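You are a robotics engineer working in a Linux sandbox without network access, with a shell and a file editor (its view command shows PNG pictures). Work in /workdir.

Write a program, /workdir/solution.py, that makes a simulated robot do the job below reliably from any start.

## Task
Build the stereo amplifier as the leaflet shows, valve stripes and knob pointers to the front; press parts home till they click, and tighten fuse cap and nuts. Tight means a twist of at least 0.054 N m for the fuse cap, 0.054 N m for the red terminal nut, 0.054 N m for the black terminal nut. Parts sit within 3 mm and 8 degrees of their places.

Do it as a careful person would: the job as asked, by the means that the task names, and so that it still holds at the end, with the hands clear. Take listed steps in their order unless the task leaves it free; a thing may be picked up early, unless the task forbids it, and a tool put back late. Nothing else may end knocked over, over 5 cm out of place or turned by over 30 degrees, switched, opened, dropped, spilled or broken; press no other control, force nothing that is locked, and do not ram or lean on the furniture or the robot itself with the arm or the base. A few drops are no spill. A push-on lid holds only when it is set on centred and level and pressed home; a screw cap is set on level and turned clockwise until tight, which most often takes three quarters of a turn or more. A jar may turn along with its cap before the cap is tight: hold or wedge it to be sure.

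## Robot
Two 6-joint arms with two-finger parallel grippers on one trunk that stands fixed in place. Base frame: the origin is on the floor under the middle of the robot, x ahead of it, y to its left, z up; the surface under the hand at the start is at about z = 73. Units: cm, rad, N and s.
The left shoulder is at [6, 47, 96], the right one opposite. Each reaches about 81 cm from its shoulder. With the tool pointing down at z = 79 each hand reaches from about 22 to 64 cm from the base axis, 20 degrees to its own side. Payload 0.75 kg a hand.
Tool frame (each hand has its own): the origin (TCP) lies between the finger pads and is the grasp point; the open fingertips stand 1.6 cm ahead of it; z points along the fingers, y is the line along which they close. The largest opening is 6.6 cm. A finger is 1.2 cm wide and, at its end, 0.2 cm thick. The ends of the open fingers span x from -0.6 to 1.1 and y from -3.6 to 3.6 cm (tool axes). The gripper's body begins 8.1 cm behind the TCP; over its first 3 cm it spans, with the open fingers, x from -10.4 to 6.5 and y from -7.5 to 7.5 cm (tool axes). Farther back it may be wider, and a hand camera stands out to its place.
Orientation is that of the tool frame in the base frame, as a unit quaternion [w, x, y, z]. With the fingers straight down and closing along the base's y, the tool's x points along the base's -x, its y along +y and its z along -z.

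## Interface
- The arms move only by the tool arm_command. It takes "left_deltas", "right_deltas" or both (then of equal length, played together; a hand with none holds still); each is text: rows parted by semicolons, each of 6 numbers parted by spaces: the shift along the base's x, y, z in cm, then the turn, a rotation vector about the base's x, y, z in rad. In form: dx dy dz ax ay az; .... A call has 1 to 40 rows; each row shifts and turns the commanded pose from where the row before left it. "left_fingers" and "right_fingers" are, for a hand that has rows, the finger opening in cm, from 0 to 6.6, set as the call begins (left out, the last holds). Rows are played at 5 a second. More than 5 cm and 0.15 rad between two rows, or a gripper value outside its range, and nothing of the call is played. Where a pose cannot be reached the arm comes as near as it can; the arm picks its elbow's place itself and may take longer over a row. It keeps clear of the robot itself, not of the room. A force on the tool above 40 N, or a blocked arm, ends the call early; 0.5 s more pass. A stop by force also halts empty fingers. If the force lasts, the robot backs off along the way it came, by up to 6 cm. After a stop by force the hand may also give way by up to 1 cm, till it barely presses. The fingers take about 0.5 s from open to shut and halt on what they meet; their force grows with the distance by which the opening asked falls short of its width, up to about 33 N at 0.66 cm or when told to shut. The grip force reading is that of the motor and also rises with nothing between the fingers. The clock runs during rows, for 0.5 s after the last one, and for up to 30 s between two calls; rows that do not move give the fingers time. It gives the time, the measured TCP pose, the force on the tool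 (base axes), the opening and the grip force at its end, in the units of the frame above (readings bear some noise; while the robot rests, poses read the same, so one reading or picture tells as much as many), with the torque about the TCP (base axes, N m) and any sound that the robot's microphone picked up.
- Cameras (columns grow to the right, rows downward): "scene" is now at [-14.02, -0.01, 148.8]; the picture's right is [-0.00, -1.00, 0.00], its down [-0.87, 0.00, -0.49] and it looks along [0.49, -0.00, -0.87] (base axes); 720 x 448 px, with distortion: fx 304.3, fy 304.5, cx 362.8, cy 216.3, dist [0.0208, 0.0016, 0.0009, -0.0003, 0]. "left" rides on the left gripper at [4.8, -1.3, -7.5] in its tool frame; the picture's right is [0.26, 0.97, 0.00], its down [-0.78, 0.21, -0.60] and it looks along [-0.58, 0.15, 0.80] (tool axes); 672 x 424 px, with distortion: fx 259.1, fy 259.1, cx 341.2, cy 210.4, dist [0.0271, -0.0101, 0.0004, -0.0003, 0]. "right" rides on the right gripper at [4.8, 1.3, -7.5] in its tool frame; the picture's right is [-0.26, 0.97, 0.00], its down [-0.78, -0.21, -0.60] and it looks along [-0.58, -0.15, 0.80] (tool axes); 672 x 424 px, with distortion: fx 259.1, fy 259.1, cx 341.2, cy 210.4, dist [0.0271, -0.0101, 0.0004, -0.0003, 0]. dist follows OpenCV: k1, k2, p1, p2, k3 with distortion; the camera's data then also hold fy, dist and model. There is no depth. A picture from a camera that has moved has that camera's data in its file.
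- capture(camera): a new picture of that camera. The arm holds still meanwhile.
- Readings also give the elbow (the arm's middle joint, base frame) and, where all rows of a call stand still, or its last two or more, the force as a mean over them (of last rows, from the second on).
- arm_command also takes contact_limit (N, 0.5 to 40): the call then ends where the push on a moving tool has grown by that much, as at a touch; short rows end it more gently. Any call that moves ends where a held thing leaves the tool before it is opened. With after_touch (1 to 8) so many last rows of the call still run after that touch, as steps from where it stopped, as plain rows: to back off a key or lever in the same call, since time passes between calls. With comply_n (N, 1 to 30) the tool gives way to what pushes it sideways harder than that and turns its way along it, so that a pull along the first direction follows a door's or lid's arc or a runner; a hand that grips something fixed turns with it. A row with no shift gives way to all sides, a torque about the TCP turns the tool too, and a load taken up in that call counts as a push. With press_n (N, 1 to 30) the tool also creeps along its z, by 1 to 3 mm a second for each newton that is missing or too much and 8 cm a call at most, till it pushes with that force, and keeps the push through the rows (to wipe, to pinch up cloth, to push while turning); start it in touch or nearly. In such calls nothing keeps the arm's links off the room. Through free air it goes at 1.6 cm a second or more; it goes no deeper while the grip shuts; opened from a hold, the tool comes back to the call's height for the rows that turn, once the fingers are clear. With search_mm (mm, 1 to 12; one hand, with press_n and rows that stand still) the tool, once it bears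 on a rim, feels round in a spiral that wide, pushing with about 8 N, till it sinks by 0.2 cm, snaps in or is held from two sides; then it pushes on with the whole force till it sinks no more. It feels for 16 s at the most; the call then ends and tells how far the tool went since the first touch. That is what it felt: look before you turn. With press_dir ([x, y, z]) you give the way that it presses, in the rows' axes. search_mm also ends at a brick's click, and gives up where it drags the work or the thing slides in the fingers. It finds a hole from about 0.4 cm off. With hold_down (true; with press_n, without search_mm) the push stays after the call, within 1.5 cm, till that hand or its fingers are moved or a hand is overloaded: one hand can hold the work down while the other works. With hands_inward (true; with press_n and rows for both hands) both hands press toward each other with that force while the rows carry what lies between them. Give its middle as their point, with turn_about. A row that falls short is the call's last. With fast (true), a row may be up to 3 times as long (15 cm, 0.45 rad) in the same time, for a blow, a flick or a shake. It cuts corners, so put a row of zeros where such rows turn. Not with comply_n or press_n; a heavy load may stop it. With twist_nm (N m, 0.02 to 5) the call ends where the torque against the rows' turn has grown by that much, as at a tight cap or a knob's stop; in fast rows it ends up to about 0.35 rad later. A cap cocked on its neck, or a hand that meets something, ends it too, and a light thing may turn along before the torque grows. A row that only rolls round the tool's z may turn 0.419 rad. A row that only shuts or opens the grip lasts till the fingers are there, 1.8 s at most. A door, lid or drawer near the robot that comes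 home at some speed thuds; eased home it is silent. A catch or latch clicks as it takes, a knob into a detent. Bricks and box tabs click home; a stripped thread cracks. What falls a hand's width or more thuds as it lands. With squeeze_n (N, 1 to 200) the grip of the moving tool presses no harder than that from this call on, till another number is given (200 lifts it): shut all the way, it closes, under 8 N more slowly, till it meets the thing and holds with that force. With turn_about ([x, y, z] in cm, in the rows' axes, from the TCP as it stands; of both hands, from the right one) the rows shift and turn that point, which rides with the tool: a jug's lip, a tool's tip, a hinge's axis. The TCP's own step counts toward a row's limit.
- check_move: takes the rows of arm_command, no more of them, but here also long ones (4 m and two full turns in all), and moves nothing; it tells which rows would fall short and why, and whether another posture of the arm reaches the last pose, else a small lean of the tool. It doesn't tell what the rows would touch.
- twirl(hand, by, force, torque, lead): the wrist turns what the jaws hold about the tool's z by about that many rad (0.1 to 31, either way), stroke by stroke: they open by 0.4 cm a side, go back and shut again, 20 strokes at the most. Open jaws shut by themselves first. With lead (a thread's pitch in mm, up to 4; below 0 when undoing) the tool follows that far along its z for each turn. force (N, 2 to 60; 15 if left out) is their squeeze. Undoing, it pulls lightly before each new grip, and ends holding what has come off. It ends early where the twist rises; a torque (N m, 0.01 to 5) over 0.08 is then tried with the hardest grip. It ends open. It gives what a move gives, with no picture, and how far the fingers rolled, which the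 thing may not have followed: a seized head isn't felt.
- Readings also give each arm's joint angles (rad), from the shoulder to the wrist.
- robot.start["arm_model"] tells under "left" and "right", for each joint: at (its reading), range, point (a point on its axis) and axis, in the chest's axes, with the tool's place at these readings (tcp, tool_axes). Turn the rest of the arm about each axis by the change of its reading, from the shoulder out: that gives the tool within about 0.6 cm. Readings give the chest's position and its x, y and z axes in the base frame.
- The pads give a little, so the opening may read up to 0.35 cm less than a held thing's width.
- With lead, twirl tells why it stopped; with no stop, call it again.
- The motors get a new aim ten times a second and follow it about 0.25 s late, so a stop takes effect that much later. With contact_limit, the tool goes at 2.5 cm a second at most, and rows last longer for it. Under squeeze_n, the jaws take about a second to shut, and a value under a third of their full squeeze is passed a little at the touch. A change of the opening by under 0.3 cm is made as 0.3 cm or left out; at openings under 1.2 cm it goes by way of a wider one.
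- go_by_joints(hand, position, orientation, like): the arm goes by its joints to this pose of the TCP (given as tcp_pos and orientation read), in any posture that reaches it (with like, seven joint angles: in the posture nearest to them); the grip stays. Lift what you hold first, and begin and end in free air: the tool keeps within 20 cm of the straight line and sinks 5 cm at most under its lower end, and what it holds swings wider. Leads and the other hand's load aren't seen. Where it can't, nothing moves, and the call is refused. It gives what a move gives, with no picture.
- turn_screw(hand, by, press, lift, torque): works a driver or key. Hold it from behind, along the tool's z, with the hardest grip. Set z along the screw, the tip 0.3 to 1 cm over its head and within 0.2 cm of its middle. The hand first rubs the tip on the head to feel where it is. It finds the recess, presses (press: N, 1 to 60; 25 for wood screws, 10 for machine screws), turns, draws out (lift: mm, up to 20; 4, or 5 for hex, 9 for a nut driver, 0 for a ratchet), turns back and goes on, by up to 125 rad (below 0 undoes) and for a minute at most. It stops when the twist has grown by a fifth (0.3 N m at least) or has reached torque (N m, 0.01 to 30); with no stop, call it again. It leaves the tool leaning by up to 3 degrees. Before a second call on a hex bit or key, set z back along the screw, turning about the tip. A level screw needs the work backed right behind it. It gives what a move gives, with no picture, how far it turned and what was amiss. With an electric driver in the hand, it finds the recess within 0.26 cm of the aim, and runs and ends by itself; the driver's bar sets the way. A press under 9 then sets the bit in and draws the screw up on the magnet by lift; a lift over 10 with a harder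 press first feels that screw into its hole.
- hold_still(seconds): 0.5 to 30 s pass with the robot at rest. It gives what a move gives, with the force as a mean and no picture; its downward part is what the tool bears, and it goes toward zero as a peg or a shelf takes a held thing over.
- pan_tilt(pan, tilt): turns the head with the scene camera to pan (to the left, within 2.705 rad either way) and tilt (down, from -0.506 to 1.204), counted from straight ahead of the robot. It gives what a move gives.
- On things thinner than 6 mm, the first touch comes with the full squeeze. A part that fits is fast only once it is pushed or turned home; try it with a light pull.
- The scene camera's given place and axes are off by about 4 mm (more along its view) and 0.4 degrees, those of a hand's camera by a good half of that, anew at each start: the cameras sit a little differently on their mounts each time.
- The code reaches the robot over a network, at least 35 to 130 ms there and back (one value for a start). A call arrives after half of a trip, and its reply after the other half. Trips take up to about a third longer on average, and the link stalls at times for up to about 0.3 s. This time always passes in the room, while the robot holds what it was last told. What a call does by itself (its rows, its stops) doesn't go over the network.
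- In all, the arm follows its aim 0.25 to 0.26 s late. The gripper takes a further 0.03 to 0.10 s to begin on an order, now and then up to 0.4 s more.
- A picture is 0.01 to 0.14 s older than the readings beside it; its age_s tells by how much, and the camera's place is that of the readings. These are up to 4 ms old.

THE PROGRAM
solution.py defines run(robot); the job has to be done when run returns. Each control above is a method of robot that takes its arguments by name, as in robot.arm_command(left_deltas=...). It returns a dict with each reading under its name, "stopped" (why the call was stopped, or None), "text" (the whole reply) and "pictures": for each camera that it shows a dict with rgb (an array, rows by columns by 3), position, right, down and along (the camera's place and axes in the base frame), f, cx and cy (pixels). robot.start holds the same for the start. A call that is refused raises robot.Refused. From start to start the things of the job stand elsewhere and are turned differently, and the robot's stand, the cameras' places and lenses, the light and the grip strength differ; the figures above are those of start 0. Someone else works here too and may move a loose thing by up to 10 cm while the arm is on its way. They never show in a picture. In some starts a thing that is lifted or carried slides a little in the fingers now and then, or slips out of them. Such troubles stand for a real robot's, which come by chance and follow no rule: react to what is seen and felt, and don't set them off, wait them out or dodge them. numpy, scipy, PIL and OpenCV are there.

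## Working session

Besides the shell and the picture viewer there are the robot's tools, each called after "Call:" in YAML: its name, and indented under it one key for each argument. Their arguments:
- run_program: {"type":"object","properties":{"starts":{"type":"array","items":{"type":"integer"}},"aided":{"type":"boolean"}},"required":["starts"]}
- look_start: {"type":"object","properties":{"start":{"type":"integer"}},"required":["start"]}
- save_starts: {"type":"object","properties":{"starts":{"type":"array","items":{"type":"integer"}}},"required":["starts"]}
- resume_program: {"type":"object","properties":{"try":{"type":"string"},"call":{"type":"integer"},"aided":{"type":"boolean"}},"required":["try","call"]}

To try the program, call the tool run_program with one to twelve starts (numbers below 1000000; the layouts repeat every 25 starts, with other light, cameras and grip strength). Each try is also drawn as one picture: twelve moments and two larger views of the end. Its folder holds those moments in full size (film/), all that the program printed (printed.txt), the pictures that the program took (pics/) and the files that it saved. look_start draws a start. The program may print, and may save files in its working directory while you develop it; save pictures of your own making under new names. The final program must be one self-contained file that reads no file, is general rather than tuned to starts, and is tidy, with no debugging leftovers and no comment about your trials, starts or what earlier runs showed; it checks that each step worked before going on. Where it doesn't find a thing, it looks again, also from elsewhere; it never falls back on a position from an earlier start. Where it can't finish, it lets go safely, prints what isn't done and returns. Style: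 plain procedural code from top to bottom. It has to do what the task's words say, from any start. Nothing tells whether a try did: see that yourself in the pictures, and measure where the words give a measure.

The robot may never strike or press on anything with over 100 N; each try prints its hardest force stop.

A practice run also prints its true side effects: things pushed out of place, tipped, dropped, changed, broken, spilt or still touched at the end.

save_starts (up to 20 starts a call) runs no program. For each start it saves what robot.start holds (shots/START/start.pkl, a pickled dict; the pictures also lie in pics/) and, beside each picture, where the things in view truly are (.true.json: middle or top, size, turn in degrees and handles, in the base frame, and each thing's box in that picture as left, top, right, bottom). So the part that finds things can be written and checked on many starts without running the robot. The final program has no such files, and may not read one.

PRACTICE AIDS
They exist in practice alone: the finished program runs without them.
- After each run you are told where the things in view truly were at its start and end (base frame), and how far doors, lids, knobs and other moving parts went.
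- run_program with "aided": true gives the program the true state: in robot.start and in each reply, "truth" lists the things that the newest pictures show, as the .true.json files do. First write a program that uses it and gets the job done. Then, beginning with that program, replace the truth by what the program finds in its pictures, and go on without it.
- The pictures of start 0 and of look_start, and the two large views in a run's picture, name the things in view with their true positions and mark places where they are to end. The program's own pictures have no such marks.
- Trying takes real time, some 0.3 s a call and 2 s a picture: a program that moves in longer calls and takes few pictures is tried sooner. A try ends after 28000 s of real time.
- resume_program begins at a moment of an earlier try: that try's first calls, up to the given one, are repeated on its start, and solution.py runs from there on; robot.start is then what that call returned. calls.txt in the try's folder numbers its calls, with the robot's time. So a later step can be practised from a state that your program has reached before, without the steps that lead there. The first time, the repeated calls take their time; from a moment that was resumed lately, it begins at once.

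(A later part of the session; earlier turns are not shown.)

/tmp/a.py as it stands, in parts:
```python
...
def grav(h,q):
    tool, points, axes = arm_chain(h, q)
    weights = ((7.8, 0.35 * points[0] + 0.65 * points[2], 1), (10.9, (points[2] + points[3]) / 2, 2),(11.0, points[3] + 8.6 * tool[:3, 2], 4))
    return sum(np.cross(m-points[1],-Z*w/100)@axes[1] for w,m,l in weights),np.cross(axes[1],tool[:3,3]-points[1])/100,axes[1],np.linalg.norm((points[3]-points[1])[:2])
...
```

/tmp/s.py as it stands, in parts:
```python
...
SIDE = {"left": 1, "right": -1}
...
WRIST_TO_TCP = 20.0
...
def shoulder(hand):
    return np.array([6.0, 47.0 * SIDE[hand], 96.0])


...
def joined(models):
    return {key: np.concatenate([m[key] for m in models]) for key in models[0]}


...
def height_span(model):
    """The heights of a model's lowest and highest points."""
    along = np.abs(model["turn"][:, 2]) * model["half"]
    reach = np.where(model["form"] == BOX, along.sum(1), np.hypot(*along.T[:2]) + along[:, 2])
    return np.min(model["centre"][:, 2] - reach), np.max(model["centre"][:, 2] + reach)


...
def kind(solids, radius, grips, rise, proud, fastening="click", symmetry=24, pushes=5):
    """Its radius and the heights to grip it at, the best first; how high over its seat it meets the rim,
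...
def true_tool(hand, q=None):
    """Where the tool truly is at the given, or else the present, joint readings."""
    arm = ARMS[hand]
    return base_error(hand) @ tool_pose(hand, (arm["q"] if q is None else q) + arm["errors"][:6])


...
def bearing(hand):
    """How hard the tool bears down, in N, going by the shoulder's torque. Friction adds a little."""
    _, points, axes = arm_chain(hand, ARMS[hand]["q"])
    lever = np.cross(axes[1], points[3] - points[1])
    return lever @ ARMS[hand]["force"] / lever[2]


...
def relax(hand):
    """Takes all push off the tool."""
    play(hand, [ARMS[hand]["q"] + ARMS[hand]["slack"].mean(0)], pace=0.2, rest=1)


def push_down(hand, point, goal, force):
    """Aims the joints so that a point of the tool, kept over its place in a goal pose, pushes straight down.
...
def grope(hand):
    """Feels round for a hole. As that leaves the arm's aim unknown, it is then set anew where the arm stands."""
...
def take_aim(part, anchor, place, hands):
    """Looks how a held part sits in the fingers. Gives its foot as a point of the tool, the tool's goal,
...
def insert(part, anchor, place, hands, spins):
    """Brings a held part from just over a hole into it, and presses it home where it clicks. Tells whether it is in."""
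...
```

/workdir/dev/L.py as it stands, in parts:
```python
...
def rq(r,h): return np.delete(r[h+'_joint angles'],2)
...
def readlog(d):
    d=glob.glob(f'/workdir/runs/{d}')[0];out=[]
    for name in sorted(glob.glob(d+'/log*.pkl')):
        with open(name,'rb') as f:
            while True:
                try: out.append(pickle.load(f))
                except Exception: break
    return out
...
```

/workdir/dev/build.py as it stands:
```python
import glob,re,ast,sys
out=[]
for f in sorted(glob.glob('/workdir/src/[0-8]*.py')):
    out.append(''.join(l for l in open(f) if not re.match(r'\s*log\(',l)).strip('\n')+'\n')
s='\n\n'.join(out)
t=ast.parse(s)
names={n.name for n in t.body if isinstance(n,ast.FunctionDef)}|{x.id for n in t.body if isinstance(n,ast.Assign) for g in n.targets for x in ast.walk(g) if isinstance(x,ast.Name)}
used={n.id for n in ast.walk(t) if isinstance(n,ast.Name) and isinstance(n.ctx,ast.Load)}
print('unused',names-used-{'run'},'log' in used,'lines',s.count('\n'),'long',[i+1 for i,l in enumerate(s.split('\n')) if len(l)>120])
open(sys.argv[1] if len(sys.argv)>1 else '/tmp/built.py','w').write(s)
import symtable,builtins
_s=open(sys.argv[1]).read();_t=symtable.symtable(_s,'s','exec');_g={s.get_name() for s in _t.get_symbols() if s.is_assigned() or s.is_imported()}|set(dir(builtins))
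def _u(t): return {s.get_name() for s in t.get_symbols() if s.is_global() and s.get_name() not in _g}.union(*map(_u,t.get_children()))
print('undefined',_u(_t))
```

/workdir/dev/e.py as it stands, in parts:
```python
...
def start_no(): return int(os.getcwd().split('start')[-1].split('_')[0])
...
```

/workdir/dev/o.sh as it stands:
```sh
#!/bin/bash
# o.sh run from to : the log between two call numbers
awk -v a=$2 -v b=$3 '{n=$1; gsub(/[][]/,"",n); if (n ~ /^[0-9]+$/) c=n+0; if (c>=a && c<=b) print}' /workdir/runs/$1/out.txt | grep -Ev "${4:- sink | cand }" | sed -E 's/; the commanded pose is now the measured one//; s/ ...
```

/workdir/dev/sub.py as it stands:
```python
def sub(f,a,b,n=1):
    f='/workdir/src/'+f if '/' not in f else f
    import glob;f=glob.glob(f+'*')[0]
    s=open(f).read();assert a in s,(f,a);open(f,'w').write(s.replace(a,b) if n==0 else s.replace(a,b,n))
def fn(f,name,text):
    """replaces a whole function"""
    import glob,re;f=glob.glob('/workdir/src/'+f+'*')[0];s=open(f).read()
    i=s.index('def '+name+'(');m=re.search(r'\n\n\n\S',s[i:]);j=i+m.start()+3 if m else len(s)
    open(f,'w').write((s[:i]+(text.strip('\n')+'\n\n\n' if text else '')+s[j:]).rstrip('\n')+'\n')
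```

```bash
cd /workdir; cat > /tmp/b.py <<'E'
exec(open('/tmp/a.py').read().split('rows=[]')[0])
run,h,lo,hi=sys.argv[1],sys.argv[2],int(sys.argv[3]),int(sys.argv[4])
for e in readlog(run):
    if lo<=e[0]<=hi and len(e)>3 and isinstance(e[3],dict) and e[1]=='arm_command' and h+'_deltas' in e[2]:
        r=e[3];g,l,a,w=grav(h,rq(r,h));ex=l@r[h+'_force']+a@r[h+'_torque']
        d=np.array([[float(x) for x in s.split()] for s in e[2][h+'_deltas'].split(';')])
        print(e[0],'cmd',d.sum(0)[:3].round(1),len(d),np.round(r[h+'_tcp_pos'],1),rq(r,h)[[1,2,4]],'F',np.round(r[h+'_force']),'g%.1f ex%.1f tot %.1f'%(g,ex,g+ex),r[h+'_opening'],str(r['stopped'])[-25:])
E
python /tmp/b.py 034_start29 right 109 126; python /tmp/b.py 034_start29 right 178 215; dev/o.sh 034_start29 120 300 | grep -E "plan|put|grip|SEAT|inspect" | cut -c1-170
```

```text
109 cmd [-0.   0.2 -0.2] 2 [ 64.4 -40.9  76.6] [1.094 0.857 1.234] F [ 4. -1.  0.] g12.5 ex-0.6 tot 11.9 6.59 None
110 cmd [0. 0. 0.] 4 [ 64.4 -40.9  76.6] [1.094 0.857 1.232] F [ 8. -2.  2.] g12.5 ex-2.7 tot 9.9 5.18 None
111 cmd [ 0.3 -0.   0.6] 2 [ 64.3 -40.9  76.6] [1.093 0.855 1.239] F [-13.   1.  -2.] g12.5 ex3.5 tot 16.1 5.18 None
112 cmd [ 0.1 -0.2  0.3] 2 [ 64.5 -40.9  77.2] [1.093 0.836 1.255] F [-10.   1.  -4.] g12.6 ex4.1 tot 16.7 5.18 None
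113 cmd [-0.1  0.   4.2] 6 [ 63.3 -41.   77. ] [1.091 0.843 1.3  ] F [ 16.  -2. -14.] g12.5 ex4.8 tot 17.3 5.18 None
115 cmd [-29.1   9.5  -4.2] 19 [ 62.4 -40.8  77.4] [1.077 0.857 1.34 ] F [-13.   1.  -4.] g12.4 ex4.4 tot 16.9 5.18 e is now the measured one
116 cmd [ 0.5 -0.1  6.9] 8 [ 61.7 -41.   77.4] [1.077 0.859 1.372] F [-5.  0. -1.] g12.4 ex1.5 tot 13.9 5.18 e is now the measured one
117 cmd [-26.5   9.7  -0.4] 18 [ 60.9 -41.1  77.8] [1.063 0.873 1.403] F [-14.   1.  -4.] g12.3 ex4.3 tot 16.6 5.18 e is now the measured one
118 cmd [ 0.8 -0.   7.3] 8 [ 60.2 -41.2  78.3] [1.056 0.871 1.443] F [-9.  0. -3.] g12.3 ex3.0 tot 15.3 5.18 e is now the measured one
119 cmd [-24.9   9.9  -1.1] 18 [ 59.1 -41.1  78.1] [1.049 0.899 1.468] F [-12.  -1.   2.] g12.2 ex1.2 tot 13.4 5.18 e is now the measured one
120 cmd [ 0.8 -0.   7.1] 8 [ 59.8 -41.2  82.4] [0.972 0.894 1.501] F [  3.  -0. -10.] g12.1 ex5.0 tot 17.1 5.18 None
122 cmd [ 4.8  0.3 -7.3] 5 [ 64.8 -41.   77.6] [1.114 0.757 1.307] F [-11.  -0.  -3.] g12.7 ex3.8 tot 16.5 5.18 None
124 cmd [0.2 0.2 4.4] 7 [ 64.  -40.9  76.9] [1.114 0.782 1.314] F [ 32.  -2. -15.] g12.6 ex2.8 tot 15.4 5.18 None
125 cmd [ 0.   0.  -0.2] 2 [ 64.  -40.9  76.9] [1.114 0.784 1.311] F [ 30.  -2. -15.] g12.6 ex3.1 tot 15.7 5.18 None
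126 cmd [-0.  -0.  -0.2] 2 [ 64.  -40.9  76.9] [1.114 0.784 1.311] F [ 26.  -2. -16.] g12.6 ex4.2 tot 16.8 5.18 None
178 cmd [ 0.2 -0.2  0.6] 2 [ 64.6 -40.6  77. ] [1.091 0.836 1.236] F [ 1.  0. -3.] g12.6 ex1.6 tot 14.2 5.18 None
179 cmd [0.1 0.5 0.7] 3 [ 64.7 -40.5  77. ] [1.091 0.838 1.234] F [-1. -1. -2.] g12.6 ex1.0 tot 13.6 5.18 None
180 cmd [0.1 0.1 0.7] 3 [ 64.4 -40.1  77. ] [1.091 0.836 1.25 ] F [-8.  0. -7.] g12.6 ex5.1 tot 17.7 5.18 None
181 cmd [ 0.2 -0.5  0.5] 3 [ 64.6 -40.4  77.8] [1.089 0.812 1.271] F [-10.   1.  -6.] g12.6 ex5.2 tot 17.8 5.18 None
182 cmd [-0.1 -0.2  3.6] 6 [ 64.1 -40.6  78.1] [1.089 0.799 1.314] F [ 27.  -2. -15.] g12.6 ex3.5 tot 16.1 5.18 None
184 cmd [-29.9  10.7  -4.8] 34 [ 62.9 -40.8  78.2] [1.089 0.794 1.377] F [ 5. -0. -5.] g12.5 ex1.9 tot 14.4 5.18 e is now the measured one
185 cmd [ 0.8 -0.1  7.4] 8 [ 62.3 -40.9  78.6] [1.089 0.778 1.426] F [-6.  0. -4.] g12.5 ex3.2 tot 15.7 5.18 e is now the measured one
186 cmd [-27.2  11.1  -1. ] 37 [ 61.1 -41.   78.8] [1.086 0.784 1.482] F [ 4.  0. -3.] g12.5 ex1.2 tot 13.6 5.18 e is now the measured one
187 cmd [ 0.8 -0.   7.3] 8 [ 60.2 -41.1  78.7] [1.086 0.792 1.518] F [ 1.  0. -4.] g12.4 ex1.9 tot 14.3 5.18 e is now the measured one
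188 cmd [-25.1  11.2  -1. ] 35 [ 59.1 -41.1  79.1] [1.084 0.787 1.581] F [ 2.  0. -5.] g12.4 ex2.1 tot 14.5 5.18 e is now the measured one
189 cmd [ 0.7 -0.   7.1] 8 [ 59.4 -41.2  83.3] [1.019 0.77  1.637] F [  4.   0. -10.] g12.3 ex4.6 tot 16.9 5.18 None
191 cmd [ 4.7  0.9 -8.5] 5 [ 64.5 -40.5  77.6] [1.08  0.833 1.257] F [ 3. -0. -3.] g12.6 ex1.5 tot 14.1 5.18 None
193 cmd [1.2 0.1 5.4] 8 [ 64.3 -40.5  77. ] [1.075 0.866 1.225] F [-12.   1.  -0.] g12.5 ex2.5 tot 15.0 5.18 e is now the measured one
195 cmd [-29.4   9.7   0.2] 21 [ 63.2 -40.4  77.2] [1.054 0.899 1.255] F [-14.   0.   0.] g12.4 ex2.8 tot 15.2 5.18 e is now the measured one
196 cmd [ 0.5 -0.1  6.9] 8 [ 62.7 -40.6  77.4] [1.052 0.897 1.279] F [-6. -0. -2.] g12.4 ex2.1 tot 14.5 5.18 e is now the measured one
197 cmd [-27.8   9.9  -0. ] 19 [ 62.2 -40.8  77.6] [1.049 0.897 1.309] F [-4. -0. -2.] g12.3 ex1.8 tot 14.2 5.18 e is now the measured one
198 cmd [ 0.9 -0.1  7.3] 8 [ 61.8 -40.8  77.7] [1.044 0.901 1.326] F [-5.  1. -3.] g12.3 ex2.3 tot 14.6 5.18 e is now the measured one
199 cmd [-26.9  10.1  -0.4] 18 [ 60.9 -40.9  78.1] [1.031 0.913 1.365] F [-14.   1.  -3.] g12.2 ex4.1 tot 16.4 5.18 e is now the measured one
200 cmd [ 0.8 -0.1  7.2] 8 [ 60.3 -41.1  78.6] [1.026 0.902 1.412] F [-9.  1. -3.] g12.2 ex2.9 tot 15.1 5.18 e is now the measured one
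202 cmd [-25.1  10.9  -1.1] 36 [ 59.2 -41.1  79.4] [1.025 0.887 1.489] F [ 0.  1. -4.] g12.2 ex2.0 tot 14.2 5.18 e is now the measured one
203 cmd [ 0.7 -0.   7.1] 8 [ 59.6 -41.2  83.8] [0.951 0.876 1.541] F [  4.  -0. -10.] g12.1 ex4.7 tot 16.8 5.18 None
204 cmd [-24.8  11.   -9. ] 30 [ 58.1 -40.4  82.8] [0.948 0.911 1.553] F [-12.  -1.  -4.] g12.0 ex3.6 tot 15.6 5.18 e is now the measured one
205 cmd [0.5 0.  7. ] 8 [ 58.6 -40.4  87.3] [0.894 0.859 1.628] F [  2.  -0. -11.] g12.0 ex5.2 tot 17.1 5.18 None
206 cmd [-23.3  10.2 -12.2] 28 [ 35.7 -30.2  79. ] [0.508 1.939 1.075] F [ 0. -0. -2.] g8.2 ex0.9 tot 9.1 5.18 None
208 cmd [ 0.1 -0.2 -1. ] 4 [ 35.7 -30.3  78.1] [0.529 1.941 1.052] F [-1. -1. -2.] g8.3 ex1.1 tot 9.3 5.18 None
209 cmd [0.4 0.4 0. ] 2 [ 36.  -30.1  77.9] [0.539 1.927 1.054] F [-6. -5. -3.] g8.3 ex2.1 tot 10.4 5.18 None
210 cmd [-0.4 -0.1  0.2] 2 [ 35.9 -30.1  77.9] [0.539 1.929 1.054] F [ 2.  1. -5.] g8.3 ex1.3 tot 9.6 5.18 None
211 cmd [-0.1 -0.1 -0.2] 2 [ 35.8 -30.2  77.9] [0.539 1.932 1.054] F [ 2.  1. -5.] g8.3 ex1.2 tot 9.5 5.18 None
212 cmd [ 0.1  0.1 -0.5] 2 [ 35.7 -30.2  77.6] [0.546 1.932 1.049] F [-3. -3. -2.] g8.3 ex1.5 tot 9.8 5.18 None
213 cmd [ 0.   0.  -0.2] 2 [ 35.7 -30.2  77.4] [0.552 1.932 1.042] F [-2. -2. -2.] g8.3 ex1.3 tot 9.6 5.18 None
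214 cmd [-0.   0.  -0.2] 2 [ 35.7 -30.2  77.3] [0.553 1.932 1.042] F [-4. -5.  1.] g8.3 ex0.6 tot 9.0 5.18 None
215 cmd [ 0.  -0.  -0.2] 2 [ 35.7 -30.2  77.3] [0.555 1.932 1.042] F [-3. -4.  2.] g8.4 ex0.1 tot 8.5 5.18 None
  120 put failed
  164 inspect [162, 164] [0.67 0.59] d [1.6 0.2 -0.3] [-1 4 -1] [0.74 30.93] [16.2 -40.3 -3.0] t95 y66 TRUE [15.9 -40.8 -2.9] yaw 0.0 tilt 95
  164 plan right pitch -127 h 3.1 w 5.12 to [-13.8 -28.5 -2.6]
  176 grip [-0.03 0.03 -0.03] 5.18
  189 put failed
  226 inspect [224, 226] [0.54 0.62] d [-0.1 0.1 0.2] [1 0 -0] [0.74 35.02] [-12.6 -30.7 -2.6] t90 y-91 TRUE [-12.6 -30.2 -2.6] yaw 3.0 tilt 90
  226 plan right pitch -45 h 2.2 w 5.12 to [7.0 -13.3 1.3]
  239 grip [0.01 0.04 0.09] 5.18
  292 inspect [290, 292] [0.68 0.68] d [-0.2 0.0 0.1] [-1 1 -180] [0.78 47.09] [7.0 -13.3 3.8] t0 y-91 TRUE [7.0 -13.3 3.3] yaw -91.0 tilt 0
  292 SEATED True [0.3 0.3 0.8] TRUE [7.0 -13.3 3.3] yaw -91.0 tilt 0
== output transformer 13.3 292 t 498.5 cpu 33
  297 inspect [295, 297] [0.58 0.61] d [0.7 -14.6 32.3] [-73 85 42] [0.74 15.30] [-2.0 45.0 -2.9] t110 y93 TRUE [-2.0 44.6 -2.7] yaw 90.0 tilt 110
  297 plan left pitch 115 h 3.0 w 5.12 to [-7.2 39.5 -2.6]
```

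```bash
cd /workdir; for r in runs/034_*; do awk -v r=$(basename $r) '/^== /{on=($0 ~ /small driver/); if(on) printf("\n%s: ", r)} on && /hover/{h=1} on && /sink/{gsub(/[][]/,""); s=$5} on && / push /{gsub(/[][]/,""); if(h)printf("[s%s] ",s); h=0; printf("%s ", $5)} on && / feel /{gsub(/[][]/,""); printf("G%s ", $5)} on && /misfit/{gsub(/[][]/,""); printf("(%s %s %d)%s ", $3,$4,57*$5, ($8=="True"?"*":""))}' $r/out.txt; done | cut -c1-280; echo; dev/o.sh 034_start41 385 410 cand;  dev/o.sh 034_start57 195 215 cand
```

```text
034_start28: [s5.6] 4.0 (0.03 0.35 0) 3.3 -0.2 (0.02 0.01 2)* 
034_start28: [s5.3] 4.9 3.2 (0.03 0.32 0) 3.2 2.8 -0.5 (0.02 0.03 3)* 
034_start29: [s5.9] 4.8 3.2 (0.03 0.35 1) 3.4 0.4 (0.01 0.12 6) -0.4 (0.07 -0.02 1)* 
034_start29: [s5.3] 4.5 (0.04 0.41 0) 3.4 -0.5 (0.03 0.01 2)* 
034_start41: [s5.5] 3.8 (0.01 0.36 0) 3.1 -0.4 (0.03 0.02 3)* 
034_start41: [s5.4] 5.3 5.3 G4.1 (0.11 0.68 17) (0.07 0.16 0) [s5.7] 3.1 (0.06 0.31 0) 2.8 -0.5 (0.05 -0.01 2)* 
034_start42: [s5.2] 4.9 5.0 G2.9 (0.10 0.58 15) (0.12 0.03 0) [s5.1] 3.9 (0.00 0.44 2) 6.1 (0.04 0.58 0) [s6.4] 3.5 (0.03 0.53 0) 4.3 2.2 -0.7 (0.04 0.05 5)* -0.6 -0.6 
034_start42: [s4.8] 3.3 (0.04 0.35 0) 3.3 -0.7 (0.02 0.03 3)* 
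034_start44: [s5.9] 3.2 (0.05 0.33 1) 3.2 0.0 (0.02 -0.01 2)* 
034_start44: [s6.2] 6.5 6.4 G0.7 (0.10 0.32 3) -0.1 (0.07 0.01 2)* 
034_start51: [s6.5] 4.0 (0.02 0.59 0) 5.3 (0.10 0.63 1) [s6.2] 2.9 (0.01 0.32 0) 2.5 -1.1 (0.04 -0.00 1)* 
034_start51: [s6.0] 3.8 (0.03 0.38 0) 2.7 -0.7 (0.05 -0.00 1)* 
034_start57: [s5.6] 5.1 2.4 (0.01 0.41 3) 5.8 (0.06 0.59 0) [s6.6] 4.7 4.2 (0.20 0.67 0) 4.8 2.7 2.2 (0.03 0.27 6) (0.02 -0.01 0) [s5.6] 4.9 3.8 (0.03 0.35 0) 3.5 3.2 -0.1 (0.06 -0.01 1)* 
034_start57: [s6.1] 5.1 3.2 (0.05 0.42 1) 4.2 2.8 -0.6 (0.03 0.00 2)* 
034_start62: [s4.9] 4.7 3.0 (0.02 0.37 3) 5.1 (0.03 0.57 0) [s5.4] 3.4 (0.06 0.34 0) 2.9 -0.4 (0.06 0.03 2)* 
034_start62: [s4.8] 4.5 (0.03 0.48 0) 4.8 2.2 -0.8 (0.01 0.04 5)* -0.6 -0.7 

  388 held [387, 388] [0.65 0.61] d [-0.1 -0.4 -0.7] [-1 0 0] [0.54]
  391 held [390, 391] [0.65 0.58] d [0.3 0.3 -0.1] [0 -0 0] [0.57]
    397 hover [0.4 0.1 6.1] [0.1 -0.0 0.1] 4 F [3 6 5]
    398 sink [0.7 0.3 5.7] [0.2 -0.1 0.1] 4 F [4 5 5]
    399 sink [0.8 0.4 5.6] [0.2 -0.1 0.1] 5 F [2 3 6]
    400 sink [1.0 0.7 5.4] [0.3 -0.2 0.1] 7 F [-1 -2 7]
    401 push [0.9 0.6 5.3] [0.3 -0.2 0.0] 9 F [-2 -4 9]
    402 push [0.4 0.1 5.3] [0.1 -0.0 -0.0] 14 F [-3 -5 13]
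   [403] ['the right : [-0.41, -0.67, -0.28]']
    404 feel [-4.0 -7.9 4.1] [-2.4 1.1 0.3] 0 F [-4 -8 -1]
    405 sink [-3.9 -7.8 4.2] [-2.3 1.0 0.3] 2 F [-3 -5 1]
    406 sink [-3.7 -7.4 4.3] [-2.2 1.0 0.3] 1 F [-2 -2 0]
    407 sink [-3.4 -6.8 4.2] [-2.1 0.9 0.3] 2 F [-2 -5 2]
    408 sink [-2.5 -5.0 4.6] [-1.7 0.7 0.3] 2 F [1 2 2]
    409 sink [-3.6 -6.8 2.3] [-1.8 0.8 0.3] 11 F [1 1 11]
    199 hover [0.4 0.3 6.7] [0.2 -0.2 -0.1] 4 F [-10 -11 3]
    200 sink [0.7 0.8 7.0] [0.3 -0.3 -0.0] 4 F [-1 -0 4]
    201 sink [1.1 1.1 6.3] [0.6 -0.2 -0.1] 5 F [-1 -2 5]
    202 sink [1.3 1.4 5.6] [0.7 -0.3 -0.1] 9 F [2 2 9]
    203 push [0.2 -0.2 5.1] [0.1 -0.0 0.0] 11 F [1 -0 11]
    204 push [-0.8 -1.6 2.4] [-0.4 0.1 0.2] 14 F [4 4 14]
    205 sink [-0.9 -1.6 2.4] [-0.4 0.1 0.2] 15 F [5 6 15]
  208 held [207, 208] [0.61 0.66] d [1.2 1.7 0.3] [4 -2 -0] [0.67]
  208 misfit [0.01 0.41 0.07] True True False
    209 push [-0.3 -1.0 5.8] [0.0 -0.1 0.1] 13 F [-3 -3 13]
  212 held [211, 212] [0.58 0.66] d [0.1 -0.0 0.0] [0 -0 0] [0.65]
  212 misfit [0.06 0.59 0.01] False False False
```

```bash
cd /workdir; grep -n "WRIST_TO_TCP" src/10*.py | head -3; python - <<'E'
import sys; sys.path.insert(0,'dev')
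from sub import sub,fn
fn('42','kind','''def kind(solids, radius, grips, rise, proud, fastening="click", symmetry=24, pushes=5, slides=True):
    """Its radius and the heights to grip it at, the best first; how high over its seat it meets the rim,
    and how high it stands there before it is fastened; its number of like ways round; how many ever harder
    pushes it takes while it is held by its sides; and whether it slides over a rim rather than tips."""
    model = joined(solids)
    foot, top = height_span(model)
    return {"model": model, "radius": radius, "grips": grips, "rise": rise, "proud": proud, "fastening": fastening,
            "symmetry": symmetry, "pushes": pushes, "slides": slides, "foot": foot, "top": top}
''')
sub('42','rise=0.6, proud=0.33, pushes=3','rise=0.6, proud=0.33, pushes=3, slides=False',1)
sub('65','''            grope(hand)
            log("feel", hand, point, goal, bearing(hand))
''','''            if not part["slides"]:
                return False
            grope(hand)
            log("feel", hand, point, goal, bearing(hand))
''',1)
sub('65','''        relax(hand)
        point, goal, possible = take_aim(part, anchor, place, hands)
''','''        push_down(hand, point, true_tool(hand), 0)
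        point, goal, possible = take_aim(part, anchor, place, hands)
''',1)
sub('65','''return part["fast"] or (entered and not press)''','''return part["fast"] or entered''',1)
sub('60','''def hand_room(''','''def overload(tools):
    """For each hand, by how many N m a transformer at each tool pose is more than its shoulder lifts with ease."""
    reaches = [[np.linalg.norm((points - shoulder(hand))[..., :2], axis=-1) for hand in SIDE]
               for points in (tools[..., :3, 3] - WRIST_TO_TCP * tools[..., :3, 2], tools[..., :3, 3])]
    return (np.tensordot((0.22, 0.065), reaches, 1) - 15).clip(0)


def hand_room(''',1)
sub('60','''    for dislike, tool in''','''    if part["name"] == "output transformer":
        here += 8 * overload(part["pose"] @ table["tool"])
    for dislike, tool in''',1)
E
python dev/build.py /tmp/s.py; cat > solution.py <<'E'
import sys; sys.path.insert(0,'/workdir/dev'); import e; e.ONLY[:]={41:[0,1,2,11,12],29:[7,11,12],33:[8,11,12]}.get(e.start_no(),[11,12]); run=e.run
E
```

```text
10:WRIST_TO_TCP = 20.0
78:    tool = frame(wrist + WRIST_TO_TCP * flange[:, 0], flange @ FLANGE_TO_TOOL)
92:    x, y, z = np.moveaxis(poses[..., :3, 3] - WRIST_TO_TCP * poses[..., :3, 2] - shoulder(hand), -1, 0)
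unused set() False lines 2346 long []
undefined set()
```

Call:
run_program:
  starts: [41,29,42,33,62,57]
  aided: true

```text
start 41: the program ran to its end; ended at 922 s after 497 calls; force stops 0; side effects: none; picture: runs/035_start41/film.png
truly, at the start (base frame, cm): cartridge fuse middle [45.7, -25.5, 75.6], turned -90.0 degrees; output valve middle [45.7, 49.0, 78.9], turned -115.0 degrees; rectifier valve middle [45.7, 34.0, 79.4], turned -70.0 degrees; output valve middle [45.7, 41.5, 78.9], turned -55.0 degrees; small driver valve middle [45.7, -13.0, 77.3], turned -75.0 degrees; valve shield middle [38.2, -16.7, 75.4], turned -142.0 degrees; smoothing capacitor middle [32.3, 29.9, 75.5], turned -84.0 degrees; output transformer middle [31.3, 54.9, 76.5], turned 90.0 degrees; pointer knob middle [27.7, 43.5, 75.0], turned -50.0 degrees; small driver valve middle [45.7, -19.5, 77.3], turned -120.0 degrees; valve shield middle [24.9, -2.3, 75.4], turned -164.0 degrees; smoothing capacitor middle [26.0, 21.3, 75.5], turned 71.0 degrees; output transformer middle [47.2, -37.7, 76.1], turned -112.0 degrees; pointer knob middle [27.7, 35.5, 75.0], turned -145.0 degrees; red terminal nut middle [25.5, -23.5, 74.8], turned -154.0 degrees; black terminal nut middle [25.9, -32.0, 74.8], turned 55.0 degrees
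truly, at the end (base frame, cm): output valve middle [45.7, 49.0, 78.9], turned -115.0 degrees; rectifier valve middle [45.7, 34.0, 79.4], turned -70.0 degrees; output valve middle [45.7, 41.5, 78.9], turned -55.0 degrees; small driver valve middle [35.8, 15.3, 82.3], turned -90.0 degrees; valve shield middle [38.2, -16.7, 75.4], turned -142.0 degrees; smoothing capacitor middle [32.3, 29.9, 75.5], turned -84.0 degrees; output transformer middle [31.2, 55.0, 76.4], turned 90.0 degrees; pointer knob middle [27.7, 43.5, 75.0], turned -50.0 degrees; small driver valve middle [35.8, 4.6, 82.3], turned -90.0 degrees; valve shield middle [24.9, -2.3, 75.4], turned -164.0 degrees; smoothing capacitor middle [26.0, 21.3, 75.5], turned 71.0 degrees; output transformer middle [47.2, -37.8, 76.1], turned -111.0 degrees; pointer knob middle [27.7, 35.5, 75.0], turned -145.0 degrees; red terminal nut middle [25.5, -23.5, 74.8], turned -154.0 degrees; black terminal nut middle [25.9, -32.0, 74.8], turned 55.0 degrees; fuse cap middle [32.0, 10.0, 81.6], turned -78.0 degrees

start 29: the program ran to its end; ended at 819 s after 458 calls; force stops 3, the hardest at 40 N; side effects: none; picture: runs/035_start29/film.png
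truly, at the start (base frame, cm): cartridge fuse middle [55.7, -35.5, 75.6], turned -90.0 degrees; output valve middle [55.7, 39.0, 78.9], turned -115.0 degrees; rectifier valve middle [55.7, 24.0, 79.4], turned -70.0 degrees; output valve middle [55.7, 31.5, 78.9], turned -55.0 degrees; small driver valve middle [55.7, -23.0, 77.3], turned -75.0 degrees; valve shield middle [34.8, -9.9, 75.4], turned -137.0 degrees; smoothing capacitor middle [35.4, 4.4, 75.5], turned 72.0 degrees; output transformer middle [46.5, 44.5, 76.6], turned 90.0 degrees; pointer knob middle [36.6, 32.0, 75.0], turned 175.0 degrees; small driver valve middle [55.7, -29.5, 77.3], turned -120.0 degrees; valve shield middle [35.2, -19.5, 75.4], turned -57.0 degrees; smoothing capacitor middle [44.9, 22.1, 75.5], turned -69.0 degrees; output transformer middle [64.4, -40.7, 76.3], turned 0.0 degrees; pointer knob middle [37.7, 25.5, 75.0], turned -145.0 degrees; red terminal nut middle [51.4, -34.0, 74.8], turned 66.0 degrees; black terminal nut middle [34.1, -48.0, 73.8], turned 135.0 degrees
truly, at the end (base frame, cm): cartridge fuse middle [55.7, -35.5, 75.6], turned -90.0 degrees; output valve middle [55.7, 39.0, 78.9], turned -115.0 degrees; rectifier valve middle [55.7, 24.0, 79.4], turned -70.0 degrees; output valve middle [55.7, 31.5, 78.9], turned -55.0 degrees; small driver valve middle [45.8, 5.3, 82.3], turned -90.0 degrees; valve shield middle [34.8, -9.9, 75.4], turned -137.0 degrees; smoothing capacitor middle [35.4, 4.4, 75.5], turned 72.0 degrees; output transformer middle [46.4, 44.7, 76.5], turned 90.0 degrees; pointer knob middle [36.6, 32.0, 75.0], turned 175.0 degrees; small driver valve middle [45.8, -5.3, 82.3], turned -90.0 degrees; valve shield middle [35.2, -19.5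, 75.4], turned -57.0 degrees; smoothing capacitor middle [44.9, 22.1, 75.5], turned -69.0 degrees; output transformer middle [55.4, -13.3, 82.5], turned -91.0 degrees; pointer knob middle [37.7, 25.5, 75.0], turned -145.0 degrees; red terminal nut middle [51.4, -34.0, 74.8], turned 66.0 degrees; black terminal nut middle [34.1, -48.0, 73.8], turned 135.0 degrees

start 42: the program ran to its end; ended at 441 s after 217 calls; force stops 0; side effects: none; picture: runs/035_start42/film.png
truly, at the start (base frame, cm): cartridge fuse middle [60.7, -35.5, 75.6], turned -90.0 degrees; output valve middle [60.7, 39.0, 78.9], turned -115.0 degrees; rectifier valve middle [60.7, 24.0, 79.4], turned -70.0 degrees; output valve middle [60.7, 31.5, 78.9], turned -55.0 degrees; small driver valve middle [60.7, -23.0, 77.3], turned -75.0 degrees; valve shield middle [42.0, -23.8, 75.4], turned -16.0 degrees; smoothing capacitor middle [40.3, 5.4, 75.5], turned -79.0 degrees; output transformer middle [43.6, 41.4, 76.6], turned 27.0 degrees; pointer knob middle [42.7, 33.5, 75.0], turned -50.0 degrees; small driver valve middle [60.7, -29.5, 77.3], turned -120.0 degrees; valve shield middle [55.3, -30.6, 75.4], turned -147.0 degrees; smoothing capacitor middle [40.5, 19.4, 75.5], turned -53.0 degrees; output transformer middle [33.2, -24.6, 76.3], turned 180.0 degrees; pointer knob middle [42.7, 25.5, 75.0], turned -145.0 degrees; red terminal nut middle [53.6, -22.0, 74.8], turned 72.0 degrees; black terminal nut middle [41.8, -45.1, 73.8], turned -103.0 degrees
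truly, at the end (base frame, cm): cartridge fuse middle [60.7, -35.5, 75.6], turned -90.0 degrees; output valve middle [60.7, 39.0, 78.9], turned -115.0 degrees; rectifier valve middle [60.7, 24.0, 79.4], turned -70.0 degrees; output valve middle [60.7, 31.5, 78.9], turned -55.0 degrees; small driver valve middle [50.8, 5.2, 82.3], turned -89.0 degrees; valve shield middle [42.0, -23.8, 75.4], turned -16.0 degrees; smoothing capacitor middle [40.3, 5.4, 75.5], turned -79.0 degrees; output transformer middle [43.6, 41.4, 76.6], turned 29.0 degrees; pointer knob middle [42.7, 33.5, 75.0], turned -50.0 degrees; small driver valve middle [50.7, -5.4, 82.3], turned -90.0 degrees; valve shield middle [55.3, -30.6, 75.4], turned -147.0 degrees; smoothing capacitor middle [40.5, 19.4, 75.5], turned -53.0 degrees; output transformer middle [33.1, -24.6, 76.3], turned 180.0 degrees; pointer knob middle [42.7, 25.5, 75.0], turned -145.0 degrees; red terminal nut middle [53.6, -22.0, 74.8], turned 72.0 degrees; black terminal nut middle [41.8, -45.1, 73.8], turned -103.0 degrees

start 33: the program ran to its end; ended at 712 s after 380 calls; force stops 11, the hardest at 40 N; side effects: none; picture: runs/035_start33/film.png
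truly, at the start (base frame, cm): cartridge fuse middle [55.7, -35.5, 75.6], turned -90.0 degrees; output valve middle [55.7, 39.0, 78.9], turned -115.0 degrees; rectifier valve middle [55.7, 24.0, 79.4], turned -70.0 degrees; output valve middle [55.7, 31.5, 78.9], turned -55.0 degrees; small driver valve middle [55.7, -23.0, 77.3], turned -75.0 degrees; valve shield middle [45.6, -21.8, 75.4], turned -164.0 degrees; smoothing capacitor middle [45.4, 32.0, 75.5], turned -95.0 degrees; output transformer middle [64.2, 36.9, 76.3], turned 0.0 degrees; pointer knob middle [37.7, 33.5, 75.0], turned -50.0 degrees; small driver valve middle [55.7, -29.5, 77.3], turned -120.0 degrees; valve shield middle [47.0, -27.9, 75.4], turned -116.0 degrees; smoothing capacitor middle [34.9, 7.1, 75.5], turned -39.0 degrees; output transformer middle [27.2, -21.9, 76.2], turned -180.0 degrees; pointer knob middle [37.4, 26.6, 75.0], turned 178.0 degrees; red terminal nut middle [52.5, -35.3, 74.8], turned 122.0 degrees; black terminal nut middle [55.8, -46.9, 73.8], turned 29.0 degrees
truly, at the end (base frame, cm): cartridge fuse middle [55.7, -35.5, 75.6], turned -90.0 degrees; output valve middle [52.8, 63.5, 74.1], turned 89.0 degrees; rectifier valve middle [55.7, 24.0, 79.4], turned -70.0 degrees; output valve middle [55.7, 31.5, 78.9], turned -55.0 degrees; small driver valve middle [45.7, 5.1, 82.4], turned -90.0 degrees; valve shield middle [45.6, -21.8, 75.4], turned -164.0 degrees; smoothing capacitor middle [45.4, 32.0, 75.5], turned -95.0 degrees; output transformer middle [55.4, 13.3, 82.5], turned 90.0 degrees; pointer knob middle [37.7, 33.5, 75.0], turned -50.0 degrees; small driver valve middle [45.8, -5.4, 82.3], turned -90.0 degrees; valve shield middle [47.0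, -28.0, 75.4], turned -116.0 degrees; smoothing capacitor middle [34.9, 7.1, 75.5], turned -39.0 degrees; output transformer middle [27.1, -21.9, 76.1], turned 180.0 degrees; pointer knob middle [37.4, 26.6, 75.0], turned 178.0 degrees; red terminal nut middle [52.5, -35.3, 74.8], turned 122.0 degrees; black terminal nut middle [55.8, -46.9, 73.8], turned 29.0 degrees

start 62: the program ran to its end; ended at 460 s after 241 calls; force stops 0; side effects: none; picture: runs/035_start62/film.png
truly, at the start (base frame, cm): cartridge fuse middle [60.7, -35.5, 75.6], turned -90.0 degrees; output valve middle [60.7, 39.0, 78.9], turned -115.0 degrees; rectifier valve middle [60.7, 24.0, 79.4], turned -70.0 degrees; output valve middle [60.7, 31.5, 78.9], turned -55.0 degrees; small driver valve middle [60.7, -23.0, 77.3], turned -75.0 degrees; valve shield middle [39.3, -4.3, 75.4], turned -94.0 degrees; smoothing capacitor middle [44.0, 20.1, 75.5], turned 16.0 degrees; output transformer middle [40.8, 41.4, 76.6], turned 38.0 degrees; pointer knob middle [42.7, 33.5, 75.0], turned -50.0 degrees; small driver valve middle [60.7, -29.5, 77.3], turned -120.0 degrees; valve shield middle [56.3, -33.3, 75.4], turned 22.0 degrees; smoothing capacitor middle [51.7, 22.5, 76.9], turned -90.0 degrees; output transformer middle [58.9, -47.6, 76.0], turned -101.0 degrees; pointer knob middle [42.7, 25.5, 75.0], turned -145.0 degrees; red terminal nut middle [39.8, -29.9, 74.8], turned 159.0 degrees; black terminal nut middle [35.7, -42.2, 74.8], turned 112.0 degrees
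truly, at the end (base frame, cm): cartridge fuse middle [60.7, -35.5, 75.6], turned -90.0 degrees; output valve middle [60.7, 39.0, 78.9], turned -115.0 degrees; rectifier valve middle [60.7, 24.0, 79.4], turned -70.0 degrees; output valve middle [60.7, 31.5, 78.9], turned -55.0 degrees; small driver valve middle [50.8, 5.3, 82.3], turned -90.0 degrees; valve shield middle [39.3, -4.7, 75.4], turned -91.0 degrees; smoothing capacitor middle [44.3, 20.2, 75.5], turned 16.0 degrees; output transformer middle [40.8, 41.4, 76.6], turned 39.0 degrees; pointer knob middle [42.7, 33.5, 75.0], turned -50.0 degrees; small driver valve middle [50.7, -5.3, 82.3], turned -90.0 degrees; valve shield middle [56.3, -33.3, 75.4], turned 22.0 degrees; smoothing capacitor middle [51.7, 22.5, 76.9], turned -90.0 degrees; output transformer middle [58.9, -47.7, 76.0], turned -101.0 degrees; pointer knob middle [42.7, 25.5, 75.0], turned -145.0 degrees; red terminal nut middle [39.8, -29.9, 74.8], turned 159.0 degrees; black terminal nut middle [35.7, -42.2, 74.8], turned 112.0 degrees

start 57: the program ran to its end; ended at 480 s after 250 calls; force stops 0; side effects: none; picture: runs/035_start57/film.png
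truly, at the start (base frame, cm): cartridge fuse middle [60.7, -35.5, 75.6], turned -90.0 degrees; output valve middle [60.7, 39.0, 78.9], turned -115.0 degrees; rectifier valve middle [60.7, 24.0, 79.4], turned -70.0 degrees; output valve middle [60.7, 31.5, 78.9], turned -55.0 degrees; small driver valve middle [60.7, -23.0, 77.3], turned -75.0 degrees; valve shield middle [53.0, -22.4, 75.4], turned 83.0 degrees; smoothing capacitor middle [53.9, 30.9, 75.5], turned 50.0 degrees; output transformer middle [52.1, 42.7, 76.7], turned 90.0 degrees; pointer knob middle [42.7, 33.5, 75.0], turned -50.0 degrees; small driver valve middle [60.7, -29.5, 77.3], turned -120.0 degrees; valve shield middle [54.8, -30.5, 75.4], turned 41.0 degrees; smoothing capacitor middle [52.0, 24.2, 75.5], turned -7.0 degrees; output transformer middle [40.4, -41.8, 76.6], turned -98.0 degrees; pointer knob middle [42.7, 25.5, 75.0], turned -145.0 degrees; red terminal nut middle [47.1, -28.2, 74.8], turned -69.0 degrees; black terminal nut middle [48.3, -47.3, 73.8], turned -64.0 degrees
truly, at the end (base frame, cm): cartridge fuse middle [60.7, -35.5, 75.6], turned -90.0 degrees; output valve middle [60.7, 39.0, 78.9], turned -115.0 degrees; rectifier valve middle [60.7, 24.0, 79.4], turned -70.0 degrees; output valve middle [60.7, 31.5, 78.9], turned -55.0 degrees; small driver valve middle [50.8, 5.3, 82.3], turned -91.0 degrees; valve shield middle [53.3, -22.1, 75.4], turned 52.0 degrees; smoothing capacitor middle [54.1, 31.1, 75.5], turned 55.0 degrees; output transformer middle [52.1, 42.8, 76.7], turned 90.0 degrees; pointer knob middle [42.7, 33.5, 75.0], turned -50.0 degrees; small driver valve middle [50.7, -5.4, 82.3], turned -87.0 degrees; valve shield middle [54.9, -30.5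, 75.4], turned 13.0 degrees; smoothing capacitor middle [52.1, 24.2, 75.5], turned -8.0 degrees; output transformer middle [40.4, -41.8, 76.6], turned -99.0 degrees; pointer knob middle [42.7, 25.5, 75.0], turned -145.0 degrees; red terminal nut middle [47.1, -28.2, 74.8], turned -69.0 degrees; black terminal nut middle [48.3, -47.3, 73.8], turned -64.0 degrees
```

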